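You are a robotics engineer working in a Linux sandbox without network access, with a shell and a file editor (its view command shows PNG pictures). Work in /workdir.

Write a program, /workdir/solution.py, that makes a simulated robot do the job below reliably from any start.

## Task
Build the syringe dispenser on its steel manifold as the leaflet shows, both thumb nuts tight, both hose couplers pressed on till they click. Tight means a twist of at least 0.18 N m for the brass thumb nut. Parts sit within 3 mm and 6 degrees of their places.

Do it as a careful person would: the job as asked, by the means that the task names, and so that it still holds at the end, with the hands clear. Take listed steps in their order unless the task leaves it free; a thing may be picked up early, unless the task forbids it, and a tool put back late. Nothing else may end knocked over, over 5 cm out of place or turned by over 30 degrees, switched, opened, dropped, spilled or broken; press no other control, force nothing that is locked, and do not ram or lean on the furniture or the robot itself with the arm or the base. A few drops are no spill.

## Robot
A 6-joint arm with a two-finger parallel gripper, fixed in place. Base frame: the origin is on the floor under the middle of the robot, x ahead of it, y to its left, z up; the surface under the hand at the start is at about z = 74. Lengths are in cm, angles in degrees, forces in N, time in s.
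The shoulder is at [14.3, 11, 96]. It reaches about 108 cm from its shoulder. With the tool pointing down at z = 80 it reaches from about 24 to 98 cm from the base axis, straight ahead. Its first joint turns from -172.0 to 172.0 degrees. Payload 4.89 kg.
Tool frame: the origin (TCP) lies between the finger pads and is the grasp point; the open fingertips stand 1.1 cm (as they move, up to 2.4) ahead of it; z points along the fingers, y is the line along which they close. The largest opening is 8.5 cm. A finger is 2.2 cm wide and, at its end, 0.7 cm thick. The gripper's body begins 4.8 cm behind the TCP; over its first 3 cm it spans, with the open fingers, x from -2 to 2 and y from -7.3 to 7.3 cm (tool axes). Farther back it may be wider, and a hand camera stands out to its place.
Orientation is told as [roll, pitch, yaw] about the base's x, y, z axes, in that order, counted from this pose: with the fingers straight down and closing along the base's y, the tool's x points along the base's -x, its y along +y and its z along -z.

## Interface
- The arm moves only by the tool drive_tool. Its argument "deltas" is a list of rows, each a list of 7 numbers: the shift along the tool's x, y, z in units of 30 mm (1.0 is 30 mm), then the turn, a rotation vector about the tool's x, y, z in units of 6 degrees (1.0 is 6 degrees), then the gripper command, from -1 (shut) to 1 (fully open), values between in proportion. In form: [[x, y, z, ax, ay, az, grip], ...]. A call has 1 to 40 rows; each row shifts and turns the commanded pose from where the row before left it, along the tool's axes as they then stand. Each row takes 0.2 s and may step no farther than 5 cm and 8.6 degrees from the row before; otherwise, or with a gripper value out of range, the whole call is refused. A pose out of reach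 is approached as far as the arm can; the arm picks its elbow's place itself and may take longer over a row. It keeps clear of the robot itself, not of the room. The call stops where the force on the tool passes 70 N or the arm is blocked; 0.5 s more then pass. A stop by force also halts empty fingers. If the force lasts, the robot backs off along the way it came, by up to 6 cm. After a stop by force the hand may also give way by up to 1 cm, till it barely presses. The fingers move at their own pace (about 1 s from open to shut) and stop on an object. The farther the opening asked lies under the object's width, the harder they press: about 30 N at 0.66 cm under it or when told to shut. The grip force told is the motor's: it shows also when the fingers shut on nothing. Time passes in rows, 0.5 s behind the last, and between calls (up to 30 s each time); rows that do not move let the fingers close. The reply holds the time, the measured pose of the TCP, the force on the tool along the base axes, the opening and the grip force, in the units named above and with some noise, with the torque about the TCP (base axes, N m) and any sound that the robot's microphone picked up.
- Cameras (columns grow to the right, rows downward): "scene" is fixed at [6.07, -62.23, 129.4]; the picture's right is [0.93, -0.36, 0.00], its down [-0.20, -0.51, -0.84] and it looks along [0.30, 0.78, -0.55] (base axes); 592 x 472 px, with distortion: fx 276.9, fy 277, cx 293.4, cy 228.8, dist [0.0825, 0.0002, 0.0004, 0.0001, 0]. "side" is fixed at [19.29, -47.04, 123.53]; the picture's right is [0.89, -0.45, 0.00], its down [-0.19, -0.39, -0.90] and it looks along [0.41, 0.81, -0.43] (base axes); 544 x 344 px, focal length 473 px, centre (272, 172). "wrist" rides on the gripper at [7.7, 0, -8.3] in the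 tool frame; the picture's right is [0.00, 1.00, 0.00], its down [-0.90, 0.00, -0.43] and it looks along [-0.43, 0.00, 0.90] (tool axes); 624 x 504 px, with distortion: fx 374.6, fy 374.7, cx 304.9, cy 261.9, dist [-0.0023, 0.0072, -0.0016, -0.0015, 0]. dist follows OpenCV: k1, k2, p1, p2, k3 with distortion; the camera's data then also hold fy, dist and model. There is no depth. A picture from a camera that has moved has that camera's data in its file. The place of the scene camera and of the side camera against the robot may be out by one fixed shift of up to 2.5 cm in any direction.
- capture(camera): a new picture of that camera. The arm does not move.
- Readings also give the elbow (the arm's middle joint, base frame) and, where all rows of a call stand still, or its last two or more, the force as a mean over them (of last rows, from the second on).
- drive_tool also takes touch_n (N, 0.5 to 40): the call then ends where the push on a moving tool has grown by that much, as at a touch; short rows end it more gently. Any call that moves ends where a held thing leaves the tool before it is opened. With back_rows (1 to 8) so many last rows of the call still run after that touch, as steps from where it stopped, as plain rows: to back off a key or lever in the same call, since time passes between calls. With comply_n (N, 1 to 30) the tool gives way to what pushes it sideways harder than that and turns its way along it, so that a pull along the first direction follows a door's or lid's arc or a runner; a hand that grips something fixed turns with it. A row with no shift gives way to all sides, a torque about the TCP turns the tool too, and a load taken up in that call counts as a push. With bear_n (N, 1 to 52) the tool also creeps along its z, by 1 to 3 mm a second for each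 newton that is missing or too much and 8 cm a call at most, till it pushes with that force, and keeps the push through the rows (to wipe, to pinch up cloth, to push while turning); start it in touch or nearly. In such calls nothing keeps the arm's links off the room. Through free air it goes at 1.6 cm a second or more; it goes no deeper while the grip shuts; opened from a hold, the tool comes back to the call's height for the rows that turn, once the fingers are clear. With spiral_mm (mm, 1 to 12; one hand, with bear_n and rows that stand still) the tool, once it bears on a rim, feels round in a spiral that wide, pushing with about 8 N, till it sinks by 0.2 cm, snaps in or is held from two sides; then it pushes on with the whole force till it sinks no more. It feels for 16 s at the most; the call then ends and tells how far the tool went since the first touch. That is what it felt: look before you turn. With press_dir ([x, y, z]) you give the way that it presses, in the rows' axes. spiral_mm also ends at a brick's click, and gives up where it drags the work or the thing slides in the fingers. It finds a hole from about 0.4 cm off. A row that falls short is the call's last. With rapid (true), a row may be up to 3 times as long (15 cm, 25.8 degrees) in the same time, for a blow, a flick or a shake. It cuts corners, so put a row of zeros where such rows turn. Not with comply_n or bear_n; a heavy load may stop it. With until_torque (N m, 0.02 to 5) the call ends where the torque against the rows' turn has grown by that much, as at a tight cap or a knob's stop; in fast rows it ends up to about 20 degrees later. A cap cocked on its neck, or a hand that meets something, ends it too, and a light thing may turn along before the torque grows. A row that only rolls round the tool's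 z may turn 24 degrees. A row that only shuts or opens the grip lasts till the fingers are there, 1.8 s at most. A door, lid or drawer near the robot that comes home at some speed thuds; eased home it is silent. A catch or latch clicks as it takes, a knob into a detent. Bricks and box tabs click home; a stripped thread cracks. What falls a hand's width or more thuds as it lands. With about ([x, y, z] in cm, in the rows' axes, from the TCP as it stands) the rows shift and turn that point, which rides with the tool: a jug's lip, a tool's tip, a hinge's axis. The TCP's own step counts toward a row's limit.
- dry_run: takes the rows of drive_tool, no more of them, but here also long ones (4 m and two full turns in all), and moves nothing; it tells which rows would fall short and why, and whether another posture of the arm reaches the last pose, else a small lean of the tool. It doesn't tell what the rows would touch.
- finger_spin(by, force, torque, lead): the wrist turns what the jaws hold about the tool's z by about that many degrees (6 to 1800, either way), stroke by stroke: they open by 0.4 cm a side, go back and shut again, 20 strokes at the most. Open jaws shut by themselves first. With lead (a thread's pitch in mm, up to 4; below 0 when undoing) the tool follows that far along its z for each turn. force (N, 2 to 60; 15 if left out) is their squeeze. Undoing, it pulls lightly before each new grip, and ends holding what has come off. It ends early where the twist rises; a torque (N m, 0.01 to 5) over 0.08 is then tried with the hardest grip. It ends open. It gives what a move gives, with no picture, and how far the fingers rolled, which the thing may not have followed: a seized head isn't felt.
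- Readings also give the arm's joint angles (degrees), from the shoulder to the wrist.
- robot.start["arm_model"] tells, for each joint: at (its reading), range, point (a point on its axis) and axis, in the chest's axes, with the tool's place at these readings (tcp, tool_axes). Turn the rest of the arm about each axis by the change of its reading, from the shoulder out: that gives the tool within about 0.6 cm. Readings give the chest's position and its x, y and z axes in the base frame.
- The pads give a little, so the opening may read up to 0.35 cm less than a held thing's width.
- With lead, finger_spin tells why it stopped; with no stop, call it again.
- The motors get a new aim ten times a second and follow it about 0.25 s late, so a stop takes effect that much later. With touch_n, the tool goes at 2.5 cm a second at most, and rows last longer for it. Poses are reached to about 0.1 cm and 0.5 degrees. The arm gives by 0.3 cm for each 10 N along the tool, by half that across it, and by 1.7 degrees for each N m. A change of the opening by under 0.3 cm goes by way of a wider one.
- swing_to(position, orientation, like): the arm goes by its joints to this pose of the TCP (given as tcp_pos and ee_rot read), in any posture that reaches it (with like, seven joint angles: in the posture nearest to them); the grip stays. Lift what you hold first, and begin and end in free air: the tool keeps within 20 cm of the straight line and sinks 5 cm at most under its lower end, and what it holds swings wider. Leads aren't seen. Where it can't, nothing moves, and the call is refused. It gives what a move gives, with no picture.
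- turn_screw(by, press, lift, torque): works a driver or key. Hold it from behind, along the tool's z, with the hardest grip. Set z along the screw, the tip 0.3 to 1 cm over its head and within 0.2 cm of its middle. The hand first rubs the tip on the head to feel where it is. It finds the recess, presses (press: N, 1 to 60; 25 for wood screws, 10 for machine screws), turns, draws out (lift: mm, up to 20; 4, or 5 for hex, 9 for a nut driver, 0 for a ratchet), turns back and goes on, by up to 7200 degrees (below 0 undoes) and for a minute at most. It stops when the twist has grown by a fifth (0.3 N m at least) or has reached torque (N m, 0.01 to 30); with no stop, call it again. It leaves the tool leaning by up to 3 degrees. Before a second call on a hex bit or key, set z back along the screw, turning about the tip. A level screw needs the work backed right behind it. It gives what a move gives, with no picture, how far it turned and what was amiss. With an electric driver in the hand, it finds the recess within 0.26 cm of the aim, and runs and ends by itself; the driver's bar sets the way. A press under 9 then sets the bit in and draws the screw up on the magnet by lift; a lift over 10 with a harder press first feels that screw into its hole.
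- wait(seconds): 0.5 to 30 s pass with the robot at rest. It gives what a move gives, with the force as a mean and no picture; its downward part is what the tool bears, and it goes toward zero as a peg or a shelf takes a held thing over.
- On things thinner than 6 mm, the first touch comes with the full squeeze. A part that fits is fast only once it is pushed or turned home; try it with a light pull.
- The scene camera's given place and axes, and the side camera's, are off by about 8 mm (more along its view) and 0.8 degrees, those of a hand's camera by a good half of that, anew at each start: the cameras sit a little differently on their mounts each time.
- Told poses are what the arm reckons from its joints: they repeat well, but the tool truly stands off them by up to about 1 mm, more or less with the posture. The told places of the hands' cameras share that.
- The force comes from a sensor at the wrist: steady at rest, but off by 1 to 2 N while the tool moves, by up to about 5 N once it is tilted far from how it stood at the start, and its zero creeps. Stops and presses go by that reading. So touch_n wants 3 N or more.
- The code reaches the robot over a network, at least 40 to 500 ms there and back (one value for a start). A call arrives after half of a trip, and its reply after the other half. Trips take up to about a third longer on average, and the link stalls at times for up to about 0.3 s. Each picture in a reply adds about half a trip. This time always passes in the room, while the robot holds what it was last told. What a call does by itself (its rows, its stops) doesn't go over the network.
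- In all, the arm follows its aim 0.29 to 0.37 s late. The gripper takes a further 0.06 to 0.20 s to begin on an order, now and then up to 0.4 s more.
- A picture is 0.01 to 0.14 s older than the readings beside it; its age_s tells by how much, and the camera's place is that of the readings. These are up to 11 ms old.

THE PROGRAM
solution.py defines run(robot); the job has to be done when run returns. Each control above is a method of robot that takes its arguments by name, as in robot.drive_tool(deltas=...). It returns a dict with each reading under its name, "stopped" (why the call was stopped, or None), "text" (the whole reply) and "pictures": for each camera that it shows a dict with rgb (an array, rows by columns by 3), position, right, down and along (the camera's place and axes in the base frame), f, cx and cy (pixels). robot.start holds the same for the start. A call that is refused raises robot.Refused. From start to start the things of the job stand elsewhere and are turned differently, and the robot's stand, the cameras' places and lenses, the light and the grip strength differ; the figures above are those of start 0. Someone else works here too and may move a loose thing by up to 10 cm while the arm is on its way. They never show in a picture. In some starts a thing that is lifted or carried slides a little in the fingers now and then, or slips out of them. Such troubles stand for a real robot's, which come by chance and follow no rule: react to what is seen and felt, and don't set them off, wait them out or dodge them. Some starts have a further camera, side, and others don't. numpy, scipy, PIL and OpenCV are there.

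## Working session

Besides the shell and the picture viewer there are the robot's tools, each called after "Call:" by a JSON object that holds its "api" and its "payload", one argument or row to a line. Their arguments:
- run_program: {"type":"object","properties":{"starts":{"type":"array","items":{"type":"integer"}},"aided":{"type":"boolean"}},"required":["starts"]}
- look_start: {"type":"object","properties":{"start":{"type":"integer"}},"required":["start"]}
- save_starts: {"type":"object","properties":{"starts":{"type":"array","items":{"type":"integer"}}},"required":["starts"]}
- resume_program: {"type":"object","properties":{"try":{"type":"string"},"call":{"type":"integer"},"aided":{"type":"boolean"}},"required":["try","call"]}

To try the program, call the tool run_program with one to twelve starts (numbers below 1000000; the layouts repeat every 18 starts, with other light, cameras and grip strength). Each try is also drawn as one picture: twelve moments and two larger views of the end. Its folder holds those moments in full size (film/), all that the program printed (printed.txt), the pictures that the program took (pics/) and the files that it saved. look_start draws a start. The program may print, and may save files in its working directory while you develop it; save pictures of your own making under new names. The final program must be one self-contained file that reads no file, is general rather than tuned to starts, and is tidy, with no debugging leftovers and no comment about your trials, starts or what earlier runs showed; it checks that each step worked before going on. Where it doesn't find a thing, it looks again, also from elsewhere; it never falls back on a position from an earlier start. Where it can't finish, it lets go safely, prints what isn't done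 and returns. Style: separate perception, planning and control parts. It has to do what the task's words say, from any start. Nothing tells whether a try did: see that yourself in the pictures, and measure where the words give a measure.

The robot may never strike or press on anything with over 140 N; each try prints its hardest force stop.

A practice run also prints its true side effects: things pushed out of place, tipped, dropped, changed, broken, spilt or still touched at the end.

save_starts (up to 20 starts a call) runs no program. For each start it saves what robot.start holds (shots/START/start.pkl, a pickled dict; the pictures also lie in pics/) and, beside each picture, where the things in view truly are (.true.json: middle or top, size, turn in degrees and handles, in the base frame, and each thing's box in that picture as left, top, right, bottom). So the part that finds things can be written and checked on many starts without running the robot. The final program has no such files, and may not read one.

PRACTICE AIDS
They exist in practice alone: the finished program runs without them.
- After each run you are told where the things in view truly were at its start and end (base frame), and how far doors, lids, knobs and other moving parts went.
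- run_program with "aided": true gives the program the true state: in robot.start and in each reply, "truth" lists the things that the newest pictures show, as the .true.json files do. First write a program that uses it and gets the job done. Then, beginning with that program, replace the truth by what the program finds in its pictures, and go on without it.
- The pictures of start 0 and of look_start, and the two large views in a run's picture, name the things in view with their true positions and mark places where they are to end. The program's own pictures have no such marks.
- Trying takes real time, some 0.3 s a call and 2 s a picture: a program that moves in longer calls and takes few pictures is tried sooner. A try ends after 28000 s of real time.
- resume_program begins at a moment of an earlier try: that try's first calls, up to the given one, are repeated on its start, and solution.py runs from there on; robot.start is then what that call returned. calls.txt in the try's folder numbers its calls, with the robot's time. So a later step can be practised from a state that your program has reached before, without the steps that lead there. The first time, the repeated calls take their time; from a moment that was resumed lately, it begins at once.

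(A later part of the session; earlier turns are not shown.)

```bash
cd /workdir; cat dev/src/30_planning.py
```

```text
# ======================================================================================
# Planning
# ======================================================================================

TRAVEL = 14.5      # height over the table that clears all things but the leaflet
CARRY = 4.0        # height at which a part is carried over the open table, so that it can't fall far
LOOK = 9.0         # least height of the fingertips over the table before a part has been looked at
PLAY = 0.7         # how much wider than a part the fingers open where room is short

# The width of each part between the fingers, and the height of the fingertips over its foot.
GRIPS = {RING: (1.9, 0.25), BARREL: (1.8, 3.2), SLEEVE: (1.6, 3.8), PLUNGER: (1.6, 4.2), NUT: (2.6, 0.45),
         PLATE: (3.2, -0.4), BAR: (2.2, -0.2), **{kind: (1.6, 0.45) for kind in COUPLERS.values()}}


@dataclass(eq=False)
class Seat:
    """Where a part belongs: its foot in the manifold's frame, and how far it slides on to get there."""
    kind: Kind
    place: tuple
    depth: float


def leaflet_steps():
    """The seats of all parts, step by step."""
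    return [("couplers", [Seat(COUPLERS[colour], (x, y, DECK), 1.0) for colour, (x, y) in PORTS.items()]),
            ("seal rings", [Seat(RING, (x, ROW, DECK), 2.0) for x in SPIGOTS]),
            ("barrels", [Seat(BARREL, (x, ROW, 3.6), 1.0) for x in SPIGOTS]),
            ("spacer sleeves", [Seat(SLEEVE, (x, ROW, DECK), 8.6) for x in STUDS]),
            ("clamp plate", [Seat(PLATE, (0, ROW, 9.2), 2.0)]),
            ("thumb nuts", [Seat(NUT, (x, ROW, 9.8), 1.4) for x in STUDS]),
            ("plungers", [Seat(PLUNGER, (x, ROW, 5.9), 4.0) for x in SPIGOTS]),
            ("drive bar", [Seat(BAR, (0, ROW, 11.3), 1.3)])]


def pointing_down(position, heading=0.0):
    return Pose(position, turn(Z * heading) @ FINGERS_DOWN)


def lean_and_heading(pose):
    """A tool's orientation as a turn about the vertical, followed by a lean (a rotation vector)."""
    lean = turn_onto(-Z, pose.R[:, 2])
    return turn_of(lean), turn_of(lean.T @ pose.R @ FINGERS_DOWN)[2]


def between(start, end, swing=0.0, step=4.5):
    """Poses from start to end, close enough for one row each; the heading turns by about 'swing'."""
    (lean0, heading0), (lean1, heading1) = lean_and_heading(start), lean_and_heading(end)
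    swing += (heading1 - heading0 - swing + 180) % 360 - 180
    count = int(np.ceil(max(np.linalg.norm(end.p - start.p) / step, (abs(swing) + np.linalg.norm(lean1 - lean0)) / 8, 1)))
    return [Pose(start.p + t * (end.p - start.p), turn(lean0 + t * (lean1 - lean0)) @ turn(Z * (heading0 + t * swing)) @ FINGERS_DOWN)
            for t in np.arange(1, count + 1) / count]


def heading_of(direction):
    return np.degrees(np.arctan2(direction[1], direction[0]))


def way_up(line):
    """The steepest direction across the closing line. The fingers come down along it."""
    return unit(Z - line[2] * line)


def pinch(point, line, lean, width):
    """The tool's pose, closing along a line and leaning about it, at which the pads come down as far as the point."""
    R, up = FINGERS_DOWN @ turn(Y * lean), way_up(line)
    corner_z = fingertip(width) - 0.37
    p = -R @ (0.73 * np.clip(-2 * R[2, 0], -1, 1), 0, corner_z)
    p[2] = 0.37 - R[2] @ (0.73 * np.sign(-R[2, 0]), 0, corner_z)
    return Pose(point, np.c_[np.cross(line, up), line, up]) @ Pose(p, R)


def body_of(kind):
    """The widest piece of a round part."""
    return max(kind.solids, key=lambda solid: solid.r)


def upright_grasps(part, table):
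    """Sets of grasps, the most wanted first: from straight above, then leaning more and more to reach farther."""
    width, bite = GRIPS[part.kind]
    point = part.pose.apply(bite * Z)
    point[2] = max(point[2], table + 0.15)
    lines = circle(1, 0, 36) if part.kind.round else unit(np.outer((1, -1), part.pose.R[:, 1]) * (1, 1, 0))
    for lean in (0, 10, 20, 30, 40):
        tools = [pinch(point, line, signed, width) for line in lines for signed in {-lean, lean}]
        yield [tool for tool in tools if abs(tool.R[:2, 2] @ unit(point[:2])) >= 0.7 * np.sin(np.radians(lean)) - 1e-6]


def righting_grasps(part, table):
    """Grasps of a fallen round part, aslant, so that a quarter turn brings it nearer to upright."""
    width, body = GRIPS[part.kind][0], body_of(part.kind)
    length = body.z1 - body.z0

    def grasps(pose, lines, lean, insets):
        points = [pose.apply(Z * (body.z1 - inset)) for inset in insets]
        return [pinch(np.r_[point[:2], max(point[2] - 0.8, table + 0.12)], line, lean, width) for point in points for line in lines]

    if part.axis[2] < -0.995:
        return grasps(part.pose, circle(1, 0, 36), 55, [length / 2])
    poses = [part.pose] + [part.reversed()] * part.kind.reversible
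    lean, insets = 55 if body.z1 < 3 else 47, [0.15] if length < 2 else [0.28 * length, 0.4 * length]
    return [tool for pose in poses for tool in grasps(pose, [unit(np.cross(Z, pose.R[:, 2]))], lean, insets)]


def proper_grasps(part, table):
    """Sets of the grasps that lead straight on to mounting the part, or to standing it up."""
    if is_upright(part):
        return upright_grasps(part, table)
    return iter([righting_grasps(part, table)] if part.kind.round else [])


def holds_on(kind):
    """All the ways to have a part between the pads, in its frame: a width, the point midway, and closing lines."""
    if not kind.round:
        points = kind.middle + np.outer(np.linspace(-1, 1, 11), (kind.size[0] / 2 - 1) * X)
        return [(kind.size @ line, point, [line, -line]) for point in points for line in (Y, Z)]
    pieces = [body_of(kind)] + [Cylinder(kind.solids[0].r, 0.0, 2.4)] * (kind is PLUNGER)
    return [(2 * piece.r, z * Z, circle(1, 0, 24)) for piece in pieces
            for z in np.linspace(piece.z0 + 0.3, piece.z1 - 0.3, 2 + int((piece.z1 - piece.z0) / 1.8))
            ] + [(kind.size[2], kind.middle, [Z, -Z])]


def makeshift_grasps(part, table):
    """Widths, each with a set of grasps that will do to get a part out of a tight place; the firmest first."""
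    holds = sorted(holds_on(part.kind), key=lambda hold: np.linalg.norm(hold[1] - part.kind.middle))
    manners = ([(0, 0), (0, -0.7), (0, 0.7)], [(-20, 0), (20, 0)], [(-40, 0), (40, 0)])
    for bite, manner, (width, point, lines) in itertools.product((0.5, 0.2), manners, holds):
        tools = []
        for line in np.array(lines) @ part.pose.R.T:
            reach = part.pose.apply(point) - bite * way_up(line)
            if abs(line[2]) < 0.72 and reach[2] - (width / 2 + 1.0) * abs(line[2]) > table + 0.05:
                tools += [pinch(reach + aside * unit(np.cross(line, Z)), line, lean, width) for lean, aside in manner]
        yield width, tools


def is_crosswise(held):
    """Whether the pads hold a part by its top and its foot."""
    return abs(held.axis[1]) > 0.7


def swing_of(held):
    """The lean of the tool at which the held part is upright; or level, if it is flat or held crosswise."""
    if not held.kind.round:
        return np.degrees(np.arctan(held.pose.R[2, 0] / held.pose.R[0, 0]))
    return 0.0 if is_crosswise(held) else np.degrees(np.arctan2(held.axis[0], -held.axis[2]))


def squared(pose, kind):
    """The pose in the tool frame that a part takes as the flat pads close on it."""
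    axis, nearest = pose.R[:, 2], pose.R[:, abs(pose.R[1]).argmax()]
    if kind.round and abs(axis[1]) < 0.7:
        R = turn_onto(axis, axis * (1, 0, 1)) @ pose.R
    else:
        R = turn_onto(nearest, Y * np.sign(nearest[1])) @ pose.R
    middle = pose.apply(kind.middle) * (1, 0, 1)
    return Pose(middle - R @ kind.middle, R)


def spheres_in(box, radius):
    """Spheres (x, y, z, r) that line a box."""
    radius = min(radius, (box.high - box.low).min() / 2)
    centres = lattice(*(np.linspace(a + radius, b - radius, int(np.ceil((b - a) / (2 * radius) - 1e-6)))
                        for a, b in zip(box.low, box.high)))
    centres = centres[box.distance(centres) > -1.01 * radius]
    return np.c_[centres, np.full(len(centres), radius)]


@functools.lru_cache(maxsize=None)
def hand_spheres(gap):
    boxes = [*hand(gap).kind.solids, CAMERA_BODY]
    return np.vstack([spheres_in(box, 0.25 if box.high[2] > -1.0 else 0.5 if box.high[2] > -5.0 else 1.0) for box in boxes])


def body_spheres(gap, held=None):
    """The hand and what it holds as spheres in the tool frame."""
    spheres = hand_spheres(round(gap, 1))
    if held is None:
        return spheres
    kind = held.kind
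    load = spheres_in(Box(*zip(kind.hull.min(0), kind.hull.max(0))), 0.8)
    return np.vstack([spheres, np.c_[held.pose.apply(load[:, :3]), load[:, 3]]])


def hang(tool, gap, held=None):
    """How far the lowest point of the hand and its load lies under the TCP."""
    spheres = body_spheres(gap, held)
    return float(np.max(spheres[:, 3] - spheres[:, :3] @ tool.R[2]))


def clearance(centres, radii, things):
    """For each set of spheres, the least distance from any of the things (3 cm at most)."""
    least = np.full(centres.shape[:-1], 3.0)
    radii = np.broadcast_to(radii, least.shape)
    for thing in things:
        near = np.linalg.norm(centres - thing.middle, axis=-1) < thing.kind.radius + radii + 3.0
        if near.any():
            least[near] = np.minimum(least[near], thing.distance(centres[near]) - radii[near])
    return least.min(-1)


def hand_room(tools, spheres, things):
    return clearance(np.array([tool.apply(spheres[:, :3]) for tool in tools]), spheres[:, 3], things)


class Linkage:
    """The arm's joints, after the model that the robot tells."""

    def __init__(self, start):
        model, chest = start["arm_model"], Pose(start["chest position"], np.array(start["chest axes"]).T)
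        self.moving = np.flatnonzero(np.any(model["axis"], axis=1))
        self.rest, self.limits = (np.array(model[key])[self.moving] for key in ("at", "range"))
        self.points = chest.apply(np.array(model["point"])[self.moving])
        self.axes = unit(np.array(model["axis"])[self.moving] @ chest.R.T)
        self.tool = chest @ Pose(model["tcp"], Rotation.from_matrix(np.array(model["tool_axes"]).T).as_matrix())

    def forward(self, joints):
        """The tool's pose, and a point and the axis of each joint."""
        pose, points, axes = Pose(), [], []
        for point, axis, R in zip(self.points, self.axes, turn(self.axes * (joints - self.rest)[:, None])):
            points.append(pose.apply(point))
            axes.append(pose.R @ axis)
            pose = pose @ Pose(point - R @ point, R)
        return pose @ self.tool, np.array(points), np.array(axes)

    def solve(self, goal):
        """The joint angles for a pose in the arm's usual posture; None if it is out of reach or near a limit."""
        joints = self.rest.copy()
        joints[0] += np.degrees(np.arctan2(*goal.p[1::-1]) - np.arctan2(*self.tool.p[1::-1]))
        joints[5] += joints[0] - self.rest[0] - lean_and_heading(goal)[1] + lean_and_heading(self.tool)[1]
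        for _ in range(14):
            tool, points, axes = self.forward(joints)
            error = np.r_[goal.p - tool.p, turn_of(goal.R @ tool.R.T)]
            if abs(error).max() < 0.05:
                joints[5] = (joints[5] + 180) % 360 - 180
                margin = np.minimum(joints - self.limits[:, 0], self.limits[:, 1] - joints)
                return joints if margin.min() > 5 and joints[2] > 18 and abs(joints[4]) > 20 else None
            slopes = np.vstack([np.radians(np.cross(axes, tool.p - points)).T, axes.T])
            step = np.linalg.solve(slopes.T @ slopes + 1e-4 * np.eye(6), slopes.T @ error)
            joints += step * min(1.0, 20 / abs(step).max())
        return None

    def link_spheres(self, joints):
        """Spheres (x, y, z, r) along the forearm and the wrist, with room to spare."""
        tool, points, _ = self.forward(joints)
        chain = np.c_[[*points[2:5], tool.apply(-24.2 * Z), tool.apply(-17.0 * Z)], (9.0, 9.0, 8.5, 8.0, 6.0)]
        return np.vstack([np.linspace(a, b, 6) for a, b in zip(chain, chain[1:])])


@dataclass
class Stance:
    """A pose of the hand at a part, the opening it has there, and the room left round it."""
    tool: Pose
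    gap: float
    room: float
    makeshift: bool = False


class Planner:
    def __init__(self, scene, linkage):
        self.scene, self.linkage = scene, linkage

    def arm_fits(self, tool):
        joints = self.linkage.solve(tool)
        if joints is None:
            return False
        spheres = self.linkage.link_spheres(joints)
        return ((spheres[:, 2] - spheres[:, 3]).min() > self.scene.level
                and clearance(spheres[None, :, :3], spheres[:, 3], self.scene.things())[0] > 0)

    def room(self, tools, gap, ignore, held=None):
        """The least clearance on the way down to each of the poses."""
        spheres, things = body_spheres(gap, held), self.scene.things(ignore)
        return np.min([hand_room([tool.shifted(rise * way_up(tool.R[:, 1])) for tool in tools], spheres, things)
                       for rise in (0, 1.5, 4, 7.5)], axis=0)

    def choose(self, tools, gaps, ignore, now, held=None):
        """The stance with the most room that the arm can come down into; ties go to the shortest turn."""
        spheres = body_spheres(gaps[0])
        tools = [tool for tool in tools
                 if (tool.apply(spheres[:, :3])[:, 2] - 2 * spheres[:, 3]).min() > self.scene.level - 0.35]
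        options = []
        for gap in gaps if tools else ():
            for tool, room in zip(tools, self.room(tools, gap, ignore, held)):
                worth = min(room, 0.9) + 0.4 * gap - np.linalg.norm(turn_of(tool.R @ now.R.T)) / 900
                options.append((worth, Stance(tool, gap, room)))
        unfit = set()
        for _, stance in sorted(options, key=lambda option: -option[0]):
            up = (self.scene.level + TRAVEL + 4 - stance.tool.p[2]) * Z
            if stance.tool not in unfit and self.arm_fits(stance.tool.shifted(up)) and self.arm_fits(stance.tool):
                return stance
            unfit.add(stance.tool)
        return None

    def grasp(self, part, now, ignore=()):
        """The first grasp that has room, or else the least cramped."""
        level, best = self.scene.level, None
        sets = itertools.chain(((False, GRIPS[part.kind][0], tools) for tools in proper_grasps(part, level)),
                               ((True, width, tools) for width, tools in makeshift_grasps(part, level)))
        for makeshift, width, tools in sets:
            stance = self.choose(tools, (width + 2 * PLAY, width + PLAY), [part, *ignore], now)
            if stance and (best is None or stance.room > best.room + 0.1):
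                best, stance.makeshift = stance, makeshift
            if best and best.room > (0.2 if makeshift else 0.15):
                break
        return best

    def placing(self, held, goal, now):
        """How to stand so that the held part comes to the goal; a round part may have any heading."""
        headings = range(0, 360, 10) if held.kind.round else (0, 180)
        tools = [goal @ Pose(R=turn(Z * heading)) @ held.pose.inverse() for heading in headings]
        return self.choose(tools, (GRIPS[held.kind][0] + PLAY,), (), now)

    def free_spots(self, near):
        """Places on the table, within easy reach and with room all round, nearest first."""
        spots = near * (1, 1, 0) + lattice(np.arange(-44, 31, 2), np.arange(-50, 51, 2), self.scene.level)
        spots = np.array([spot for spot in spots if self.scene.inland(spot) > 7 and 45 < np.hypot(*spot[:2]) < 84])
        around = np.vstack([circle(4.5, 0.5), circle(6.0, 6.0), circle(1.5, 0.5, 4)])
        room = clearance(spots[:, None] + around, 0.0, self.scene.things())
        return spots[np.argsort(np.linalg.norm(spots - near, axis=1) - 10 * room)][:120:6]

    def has_best_grasp(self, part, now):
        stance = self.choose(next(proper_grasps(part, self.scene.level)), (GRIPS[part.kind][0] + 2 * PLAY,), (), now)
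        return stance is not None and stance.room > 0.8

    def putting_down(self, held, width, now):
        """A stance that puts the held part on a free place, as near to upright as its grasp allows, and so that
        there is room for the grasp that turns it further. A flat part on its edge is tipped, to fall over."""
        gap, swing = min(width + 2.0, OPEN), swing_of(held)
        leans, tipping = [swing], 35 * (is_crosswise(held) and not held.kind.round)
        if held.kind.round and not is_crosswise(held):
            tilts = (90, -90) if held.kind is PLUNGER else (0, 90, -90, 180, -180)
            leans = [swing + tilt for tilt in tilts if abs(swing + tilt) < 57]
        for lean, spot in itertools.product(leans, self.free_spots(now.p)):
            tools = [pointing_down(spot, heading) @ Pose(R=turn(X * tipping) @ turn(Y * lean)) for heading in range(0, 360, 20)]
            tools = [tool.shifted(hang(tool, gap, held) * Z - tool.R @ held.middle * (1, 1, 0)) for tool in tools]
            if held.kind.round and tools[0].R[2] @ held.axis < 0.9:
                tools = [tool for tool in tools if self.has_best_grasp(self.laid_down(held.kind, tool @ held.pose), now)]
            stance = self.choose(tools, (gap,), (), now, held)
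            if stance and stance.room > 0.8:
                return stance
        return None

    def laid_down(self, kind, pose):
        """A part that was let go at a pose just over the table."""
        return Thing(kind, pose.shifted((self.scene.level - pose.apply(kind.hull)[:, 2].min()) * Z))

    def viewpoints(self, point):
        """Poses that show a point from three sides, as close as there is room and reach."""
        outward, poses = unit(point * (1, 1, 0)), []
        places = [(*(point - back * outward)[:2], max(self.scene.level + height, point[2] + 9))
                  for back, height in ((0, 12), (0, 17), (5, 12), (5, 17), (10, 18), (15, 20), (20, 24))]
        for heading in heading_of(point) + np.array([-110, 0, 110]):
            tools = [pointing_down(place, heading) for place in places]
            poses += [tool for tool, room in zip(tools, self.room(tools, OPEN, ())) if room > 2 and self.arm_fits(tool)][:1]
        return poses

    def heights(self, track, floor, gap, held):
        """For each pose of a track, the height at which the hand and its load pass well clear of all things."""
        spheres, things = body_spheres(gap, held), self.scene.things()
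        heights = np.array([self.scene.level + floor + hang(pose, gap, held) for pose in track])
        tight = np.ones(len(track), bool)
        while tight.any():
            lifted = [Pose((*pose.p[:2], z), pose.R) for pose, z in itertools.compress(zip(track, heights), tight)]
            tight[tight] = hand_room(lifted, spheres, things) < 1.8
            heights += 1.0 * tight
        return heights

    def route(self, start, joints, goal, gap, held):
        """Poses that lead up, across and down to the goal, no higher than need be; None if there is no way."""
        target = self.linkage.solve(goal)
        if target is None:
            return None
        swing = (target[0] - target[5]) - (joints[0] - joints[5])
        straight = [start, *between(start, Pose((*goal.p[:2], start.p[2]), goal.R), swing, 3.0)]
        index = np.arange(len(straight))
        for inward in (0, 12, 24):
            bow = np.sin(np.pi * index / index[-1]) * min(inward, 0.7 * index[-1])
            track = [pose.shifted(-depth * unit(pose.p * (1, 1, 0))) for pose, depth in zip(straight, bow)]
            heights = self.heights(track, CARRY if held else TRAVEL, gap, held)
            heights = np.max([heights, np.r_[heights[1:], goal.p[2]], np.r_[start.p[2], heights[:-1]]], axis=0)
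            heights = (heights - 2.8 * abs(index - index[:, None])).max(1)
            up, *across = [Pose((*pose.p[:2], z), pose.R) for pose, z in zip(track, heights)]
            if all(map(self.arm_fits, across[:0:-2])):
                legs = (between(start, up, step=3.5) if up.p[2] > start.p[2] + 0.05 else [], across,
                        between(across[-1], goal, step=3.0) if across[-1].p[2] > goal.p[2] + 0.05 else [])
                return [pose for leg in legs if leg for pose in (*leg, leg[-1])][:-1]
        return None
```

```bash
cd /workdir; cat dev/src/40_control.py; cat dev/src/50_job.py
```

```text
# ======================================================================================
# Control
# ======================================================================================

class Mishap(Exception):
    """A step went wrong in a way that a new look and a new attempt may mend."""


class Misfit(Mishap):
    """The held part did not go onto its seat."""


class Arm:
    """Moves are reckoned from the measured pose, so that small errors don't add up."""

    def __init__(self, robot):
        self.robot, self.reading = robot, robot.start
        self.linkage = Linkage(robot.start)
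        self.grip = 1.0
        self.held = None
        self.sounds = []
        self.camera = Camera(robot.start["pictures"]["wrist"], self.pose)

    @property
    def pose(self):
        R = Rotation.from_euler("xyz", self.reading["ee_rot"], degrees=True).as_matrix()
        return Pose(self.reading["tcp_pos"], R @ FINGERS_DOWN)

    @property
    def up(self):
        """The upward direction in the tool frame."""
        return self.pose.R[2]

    @property
    def gap(self):
        return float(np.clip(self.reading["finger_gap"], 0, OPEN))

    @property
    def force(self):
        return np.array(self.reading["force"])

    @property
    def joints(self):
        return np.array(self.reading["joint angles"])[self.linkage.moving]

    @property
    def load(self):
        """The pose of the held part in the base frame."""
        return self.pose @ self.held.pose

    def call(self, control, **arguments):
        try:
            self.reading = control(**arguments)
        except self.robot.Refused as refusal:
            raise Mishap(f"the robot refused a move ({refusal})") from refusal
        self.sounds += re.findall(r"\w+", str(self.reading.get("heard") or ""))

    def look(self):
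        picture = self.robot.capture(camera="wrist")["pictures"]["wrist"]
        return View(picture, self.camera, self.gap, self.held)

    def set_gap(self, gap):
        """Takes effect with the next rows."""
        self.grip = float(np.clip(2 * gap / OPEN - 1, -1, 1))

    def follow(self, poses, **options):
        """Drives through the poses, one row each; returns why it was stopped, if it was."""
        steps = [a.inverse() @ b for a, b in zip([self.pose, *poses], poses)]
        rows = [[*map(float, step.p / 3), *map(float, turn_of(step.R) / 6), self.grip] for step in steps]
        for first in range(0, len(rows), 40):
            self.call(self.robot.drive_tool, deltas=rows[first:first + 40], **options)
            if self.held and self.gap < 0.3:
                name, self.held = self.held.kind.name, None
                raise Mishap(f"the {name} is not in the fingers")
            if self.reading["stopped"]:
                break
        return self.reading["stopped"]

    def move(self, goal, step=3.0, **options):
        return self.follow(between(self.pose, goal, step=step), **options)

    def shift(self, by, step=3.0, **options):
        return self.move(self.pose.shifted(by), step, **options)

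    def stay(self, rows=1, **options):
        return self.follow([self.pose] * rows, **options)

    def home_in(self, goal, heights):
        """Comes down on a pose in short legs, each of which mends the error left by the one before."""
        for height in heights:
            if self.move(goal.shifted(height * way_up(goal.R[:, 1])), 0.5, touch_n=5):
                break

    def feel_down(self, distance, step=0.15, touch=4.0):
        """Goes down until something is touched; returns whether it was."""
        return bool(self.shift(-distance * Z, step, touch_n=touch))

    def bear_down(self, force, rows=5, **options):
        return self.stay(rows, bear_n=force, press_dir=[float(v) for v in -self.up], **options)

    def ease_off(self, free_force):
        """Rises until the tool barely presses."""
        for _ in range(3):
            push = self.force[2] - free_force[2]
            if push > 4.0:
                self.shift(0.03 * (push - 2.0) * Z, 0.3)

    def holds_fast(self, free_force):
        """Pulls lightly on what the fingers hold, then relaxes; returns whether it stayed."""
        start = self.pose.p[2]
        for _ in range(12):
            if self.force[2] - free_force[2] < -2.0 or self.pose.p[2] > start + 0.15:
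                break
            self.shift(0.05 * Z)
        return self.pose.p[2] < start + 0.15

    def spin(self, torque, lead):
        """Turns a nut on for a while, and ends open; returns whether it came up against that torque."""
        self.call(self.robot.finger_spin, by=1800, force=20, torque=torque, lead=lead)
        self.set_gap(self.gap)
        return "rose to the torque" in (self.reading["stopped"] or "")

    def clasp(self):
        self.set_gap(0)
        self.stay()

    def let_go(self, gap):
        self.held = None
        self.set_gap(gap)
        self.stay()
# ======================================================================================
# Job
# ======================================================================================

class Unfinished(Exception):
    """The job cannot be carried on."""


class Job:
    ATTEMPTS = 7
    TWIST = 0.25       # asked of the thumb nuts, with a margin over the 0.18 N m that count as tight
    PITCH = 0.8        # of the studs, in mm

    def __init__(self, robot):
        self.arm = Arm(robot)
        self.scene = Scene()
        self.planner = Planner(self.scene, self.arm.linkage)
        self.seated = {}
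        self.examined = set()
        self.just_surveyed = False
        self.held_for_mounting = False

    # ---- Looking ----

    def travel(self, goal):
        arm = self.arm
        route = self.planner.route(arm.pose, arm.joints, goal, max(arm.gap, OPEN * (arm.grip + 1) / 2), arm.held)
        if route is None or arm.follow(route):
            raise Mishap("the hand did not get where it was sent")

    def rise(self, height=TRAVEL):
        """Goes straight up until hand and load are that high over the table."""
        arm = self.arm
        arm.shift(max(0.0, self.scene.level + height + hang(arm.pose, arm.gap, arm.held) - arm.pose.p[2]) * Z, 1.5)

    def tour(self, poses, farthest=83.0):
        """Pictures from all the poses that the arm can reach, drawn in to that distance from its base."""
        views = []
        if self.arm.held is None:
            self.arm.set_gap(OPEN)
        for pose in poses:
            pose = pose.shifted(min(0.0, farthest - np.hypot(*pose.p[:2])) * unit(pose.p * (1, 1, 0)))
            if self.planner.arm_fits(pose):
                self.travel(pose)
                views.append(self.arm.look())
        return views

    def get_bearings(self):
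        """Finds the manifold from high up, measures the camera's pose on it, and surveys the table."""
        arm, scene = self.arm, self.scene
        arm.shift((TABLE + 44 - arm.pose.p[2]) * Z)
        side = 1 if arm.pose.p[1] > 0 else -1
        views = []
        for x, ys in ((46, (45, 15, -15, -45)), (60, (-60, -30, 0, 30, 60)), (30, (60, 30, -30, -60))):
            views += self.tour([pointing_down((x, side * y, TABLE + 46)) for y in ys])
            arm.camera.table_tint = table_tint(views)
            calibrate_on_fingers(arm.camera, views)
            if scene.get_bearings(views):
                break
        else:
            raise Mishap("the manifold was not found")
        over = scene.manifold.pose.p + 20 * Z
        outward = heading_of(over) - 10
        close = self.tour([pointing_down(over + (-6, 0, 12))] + [pointing_down(over, outward + h) for h in (-100, 0, 100)])
        if calibrate_on_manifold(arm.camera, close, scene.manifold) < 0.5:
            raise Mishap("the close views of the manifold don't agree")
        scene.level = scene.manifold.pose.p[2]
        self.survey(close)

    def survey(self, views=(), seat=None, variant=0):
        """Finds all things anew, also on and over that seat. Each variant looks from other places."""
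        centre = self.scene.manifold.pose.p + 34 * Z + (0, -7, 7)[variant % 3] * (X + Y)
        offsets = [(-18, y, 0) for y in (-27, 0, 25, 48)] + [(0, y, 0) for y in (46, 23, -3, -28)]
        views = [*views, *self.tour([pointing_down(centre + offset) for offset in offsets])]
        self.scene.survey(views, self.arm.held, seat)
        self.just_surveyed = True

    # ---- Fetching ----

    def choose_part(self, kind):
        """The part of a kind that is easiest to take, with its grasp."""
        options = []
        for part in self.scene.loose:
            if part.kind is kind:
                stance = self.planner.grasp(part, self.arm.pose)
                ease = min(stance.room, 0.5) - 0.2 * (stance.makeshift or not is_upright(part)) if stance else -9
                in_the_way = ease > -0.2 and self.scene.manifold.distance(part.middle) < 4
                options.append((ease + in_the_way - np.linalg.norm(part.middle - self.arm.pose.p) / 1000, part, stance))
        if not options:
            raise Mishap(f"no {kind.name} was found")
        return max(options, key=lambda option: option[0])[1:]

    def blocker_of(self, part):
        """The loose thing that has to go before a part can be taken."""
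        near = [other for other in self.scene.loose if other is not part and other.kind.round
                and np.linalg.norm(other.middle - part.middle) < 9]
        options = []
        for other in near:
            freed, own = self.planner.grasp(part, self.arm.pose, [other]), self.planner.grasp(other, self.arm.pose)
            if freed and own:
                options.append((min(freed.room, 0.5) + min(own.room, 0.3) + 0.01 * other.middle[2], other))
        return max(options, key=lambda option: option[0])[1] if options else None

    def fetch(self, kind):
        """Ends with a part of that kind upright in the hand. What is in the way is put aside, what lies is stood up."""
        for _ in range(12):
            part, stance = self.choose_part(kind)
            if stance is None or stance.room < 0.15 or self.scene.is_pinned(part):
                part = self.blocker_of(part) or part
            stance = self.come_over(part)
            if stance is None:
                self.examine(part)
                continue
            self.pick(part, stance)
            self.held_for_mounting = (part.kind is kind and not stance.makeshift
                                      and abs(swing_of(self.arm.held)) < {NUT: 2.5, PLUNGER: 55}.get(kind, 12))
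            if self.held_for_mounting:
                return
            self.put_down()
        raise Mishap(f"no {kind.name} could be got at")

    def check_ground(self, part, view):
        if not self.just_surveyed and self.scene.has_strangers(view, part.middle, 7.0):
            raise Mishap(f"something new may stand near the {part.kind.name}")

    def examine(self, part):
        """Finds out from three sides how a part lies."""
        views = self.tour(self.planner.viewpoints(part.middle), np.inf)
        if not views or not self.scene.refind(part, views):
            raise Mishap(f"the {part.kind.name} is not where it was")
        self.check_ground(part, views[-1])
        self.examined.add(part)

    def come_over(self, part):
        """Brings the hand over a part; returns the stance that takes it, or None if one look leaves a doubt."""
        arm, scene = self.arm, self.scene
        stance, known = self.planner.grasp(part, arm.pose), part in self.examined
        if not known and (stance is None or stance.makeshift or not is_upright(part)):
            return None
        if stance is None:
            raise Mishap(f"the {part.kind.name} is out of reach")
        clear = max(scene.level + LOOK, part.pose.apply(part.kind.hull)[:, 2].max() + 2.5)
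        up = way_up(stance.tool.R[:, 1])
        rise = (clear + hang(stance.tool, stance.gap) - stance.tool.p[2]) * up / up[2]
        arm.set_gap(stance.gap if known else OPEN)
        self.travel(stance.tool.shifted(rise))
        if not known:
            view, seen, others = arm.look(), Thing(part.kind, part.pose), scene.things([part])
            if locate_resting(seen, [view], 0.8, others) < 0.65 or visibility(seen, view, others) < 0.5:
                return None
            stance.tool, part.pose = seen.pose @ part.pose.inverse() @ stance.tool, seen.pose
            self.check_ground(part, view)
            arm.set_gap(stance.gap)
            arm.move(stance.tool.shifted(rise))
        return stance

    def pick(self, part, stance):
        arm, scene = self.arm, self.scene
        if self.planner.room([stance.tool], stance.gap, [part])[0] < -0.1:
            raise Mishap(f"there is no room to take the {part.kind.name}")
        self.just_surveyed = self.held_for_mounting = False
        arm.home_in(stance.tool, (0.8, 0.0))
        if arm.pose.p[2] > stance.tool.p[2] + 0.3:
            raise Mishap(f"the hand was held up over the {part.kind.name}")
        arm.clasp()
        scene.loose.remove(part)
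        if part.kind.reversible and part.axis @ arm.pose.R[:, 2] > 0:
            part.pose = part.reversed()
        if arm.gap > 0.45 if stance.makeshift else abs(arm.gap - GRIPS[part.kind][0]) < 0.45:
            arm.held = Thing(part.kind, squared(arm.pose.inverse() @ part.pose, part.kind), riding=True)
        if arm.held is None or track_in_hand(arm.held, arm.look(), np.cross(Y, arm.up)) < 0.3:
            arm.let_go(stance.gap)
            raise Mishap(f"the fingers did not close on the {part.kind.name}")
        if arm.shift((3.2 if part.kind is PLUNGER else 1.8) * Z, 0.6, touch_n=15):
            arm.let_go(stance.gap)
            raise Mishap(f"the {part.kind.name} is caught on something")

    def put_down(self):
        """Puts the held part on a free place, from where it is easy to take."""
        arm, held = self.arm, self.arm.held
        stance = self.planner.putting_down(held, arm.gap, arm.pose)
        if stance is None:
            raise Mishap(f"there is no place to put the {held.kind.name} down")
        self.travel(stance.tool.shifted(CARRY * Z))
        free_force = arm.force
        goal = stance.tool @ held.pose
        track_in_hand(held, arm.look(), arm.up)
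        tool = goal @ held.pose.inverse()
        arm.move(tool.shifted((self.scene.level + hang(tool, arm.gap, held) + 0.9 - tool.p[2]) * Z), 0.6)
        arm.feel_down(2.0, 0.1, 3.0)
        arm.ease_off(free_force)
        if abs(arm.up[1]) > 0.3:
            arm.shift(0.8 * Z)      # room for the lower finger to open
        self.scene.loose.append(self.planner.laid_down(held.kind, Pose(arm.load.p, goal.R)))
        arm.let_go(stance.gap)
        arm.shift(-4 * arm.pose.R[:, 2], 1.0)

    # ---- Mounting ----

    def aim(self, goal):
        """The tool's pose, turned as little as may be, that brings the held part to the goal."""
        load = self.arm.load
        if self.arm.held.kind.round:
            R = turn_onto(load.R[:, 2], Z) @ load.R
        else:
            R = goal.R @ turn(Z * (180 if goal.R[:, 0] @ load.R[:, 0] < 0 else 0))
        return Pose(goal.p, R) @ self.arm.held.pose.inverse()

    def left(self, goal):
        """How far the held part has still to go down."""
        return self.arm.load.p[2] - goal.p[2]

    def sight(self, seat, shift):
        """Looks at the held part and at the manifold; returns the pose that the part is to have."""
        view = self.arm.look()
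        if track_in_hand(self.arm.held, view, self.arm.up) < 0.3:
            raise Mishap(f"the {seat.kind.name} is not made out in the hand")
        if self.scene.refit_manifold(view, shift) < 0.45:
            raise Mishap("the manifold is not where it was")
        return self.scene.sight_seat(seat, view)

    def mount(self, seat):
        arm = self.arm
        stance = self.planner.placing(arm.held, self.scene.seat_pose(seat), arm.pose)
        if stance is None or stance.room < -0.1:
            raise Mishap(f"there is no room to put the {seat.kind.name} on")
        self.travel(stance.tool.shifted((TRAVEL - seat.place[2]) * Z))
        goal = self.sight(seat, 0.5)
        if seat.place[2] + seat.depth < 10:
            arm.move(self.aim(goal.shifted((seat.depth + 1.8) * Z)), 1.5, touch_n=8)
            goal = self.sight(seat, 0.15)
        free_force = arm.force
        arm.home_in(self.aim(goal.shifted(seat.depth * Z)), (1.2, 0.7, 0.35))
        self.enter(seat, goal)
        if seat.kind is NUT:
            self.screw_on(goal)
        elif seat.kind in COUPLERS.values():
            self.press_home(seat, goal, free_force)
        else:
            self.slide_on(seat, goal)
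            arm.ease_off(free_force)
        arm.let_go(stance.gap)
        self.rise()
        self.confirm(seat)

    def enter(self, seat, goal):
        """Brings the held part past the rim of what it goes onto or into."""
        arm = self.arm

        def on_rim():
            return arm.feel_down(self.left(goal) - seat.depth + 0.55) and self.left(goal) > seat.depth - 0.35

        if not on_rim():
            return
        if seat.kind is not PLUNGER:
            arm.bear_down(9, spiral_mm=3)
            if self.left(goal) > seat.depth - 0.25:
                raise Misfit(f"the {seat.kind.name} did not find its way on")
            return
        # Dragging its tip over the rim would swing the plunger in the fingers, so it pecks instead.
        for offset in (*circle(0.2, 0, 4), *circle(0.42, 0, 8)):
            arm.shift(0.5 * Z, 0.5)
            arm.home_in(self.aim(goal.shifted(seat.depth * Z + offset)), (0.4,))
            if not on_rim():
                return
        raise Misfit("the plunger did not find its barrel")

    def slide_on(self, seat, goal):
        arm = self.arm
        if self.left(goal) > 1.2:
            arm.feel_down(self.left(goal) - 0.8, 0.4, 6.0)
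        arm.feel_down(max(self.left(goal), 0) + 0.5)
        if self.left(goal) > 0.25:
            arm.bear_down(12, spiral_mm=2)
            if self.left(goal) > 0.3:
                raise Misfit(f"the {seat.kind.name} stopped {self.left(goal):.1f} cm short of its seat")

    def press_home(self, seat, goal, free_force):
        """Presses a coupler on, gently enough that it doesn't slide in the fingers, and tries it with a pull."""
        arm = self.arm
        for force in (8, 10, 13):
            arm.feel_down(max(self.left(goal), 0) + 0.4, 0.1)
            arm.bear_down(force, 4)
            arm.ease_off(free_force)
            if self.left(goal) < 0.3 and arm.holds_fast(free_force) and arm.sounds[-1:] != ["pop"]:
                return
        raise Misfit(f"the {seat.kind.name} did not click on")

    def screw_on(self, goal):
        """Runs a nut down its stud and tightens it."""
        arm = self.arm
        arm.feel_down(max(self.left(goal), 0) + 0.3, 0.1)
        if self.left(goal) > 0.9:
            raise Misfit("the thumb nut did not go down to the thread")
        width, bite = GRIPS[NUT]
        lowest = goal.p[2] + bite + fingertip(width)
        arm.let_go(width + PLAY)
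        arm.move(Pose((*arm.pose.p[:2], lowest + 0.5), arm.pose.R), 0.3, touch_n=4)
        for twist in [self.TWIST] * 5 + [0.22] * 4:
            if arm.spin(twist, self.PITCH):
                return
            if arm.pose.p[2] < lowest + 0.1:
                arm.shift(0.25 * Z)
        raise Unfinished("a thumb nut did not come tight")

    def confirm(self, seat):
        """Looks whether the part sits on its seat, from a second side if need be."""
        arm, scene = self.arm, self.scene
        arm.set_gap(5.5)
        arm.stay()
        part = scene.part_on(seat, [arm.look()])
        if part is None:
            part = scene.part_on(seat, self.tour(self.round_manifold()))
        if part is None:
            raise Mishap(f"the {seat.kind.name} is not seen on its seat")
        self.book(seat, part)

    def book(self, seat, part):
        self.scene.built.append(part)
        self.seated[seat] = part

    def round_manifold(self):
        """Poses that show the manifold from two sides."""
        over = self.scene.manifold.pose.p + 23 * Z
        return [pointing_down(over, heading_of(over) + h) for h in (-80, 60)]

    # ---- The whole ----

    def recover(self, seat, attempt):
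        """Takes stock after a mishap: what fell may even have fallen into its place."""
        arm, scene = self.arm, self.scene
        spot = arm.pose.p
        self.rise()
        near = self.tour([pointing_down((*spot[:2], TABLE + 27), heading_of(spot) + h) for h in (-100, 100)])
        self.survey(near, seat, attempt // 2)
        if arm.held is None and seat.kind not in (NUT, *COUPLERS.values()):
            goal = scene.seat_pose(seat)
            for part in scene.loose:
                if part.kind is seat.kind and is_upright(part) and np.linalg.norm(part.pose.p - goal.p) < 0.3:
                    scene.loose.remove(part)
                    self.book(seat, Thing(seat.kind, goal))
                    break
        elif arm.held and not (self.held_for_mounting and seat.kind is PLUNGER):
            self.put_down()

    def fit(self, seat):
        """Gets a part onto its seat. A misfit is tried once more as it is held; anything else calls for a new survey."""
        trouble, misfits = None, 0
        for attempt in range(self.ATTEMPTS):
            try:
                if isinstance(trouble, Misfit) and misfits % 2:
                    self.rise()
                elif trouble:
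                    self.recover(seat, attempt)
                if seat not in self.seated:
                    if self.arm.held is None:
                        self.fetch(seat.kind)
                    self.mount(seat)
                return
            except Mishap as mishap:
                print(f"Trying again: {mishap}.")
                trouble, misfits = mishap, misfits + isinstance(mishap, Misfit)
        raise Unfinished(f"the {seat.kind.name} could not be put on")

    def begin(self):
        for _ in range(3):
            try:
                return self.get_bearings()
            except Mishap as mishap:
                print(f"Trying again: {mishap}.")
                self.scene.fixtures.clear()
        raise Unfinished("the manifold could not be located")

    def inspect(self):
        """The names of the built parts that are in plain view but no longer on their seats."""
        views = self.tour(self.round_manifold())
        others = self.scene.things()
        return [seat.kind.name for seat, part in self.seated.items()
                if max(visibility(part, view, others) for view in views) > 0.7 and self.scene.part_on(seat, views, [part]) is None]

    def let_go_safely(self):
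        """Sets down what is held, if need be where it is, and takes the hand away."""
        arm = self.arm
        for step in (self.put_down, lambda: arm.feel_down(40, 0.5) and arm.let_go(arm.gap + 2 * PLAY)):
            with contextlib.suppress(Mishap):
                if arm.held:
                    step()
        self.rise(22.0)

    def run(self):
        steps = leaflet_steps()
        try:
            self.begin()
            for _, seats in steps:
                for seat in seats:
                    self.fit(seat)
            amiss = self.inspect()
            print(f"Not seen in place at the end: {', '.join(amiss)}." if amiss else "The dispenser is built.")
        except (Unfinished, Mishap) as reason:
            undone = [name for name, seats in steps if any(seat not in self.seated for seat in seats)]
            print(f"Stopped: {reason}. Not done: {', '.join(undone) or 'the last look'}.")
            self.let_go_safely()


def run(robot):
    Job(robot).run()
```

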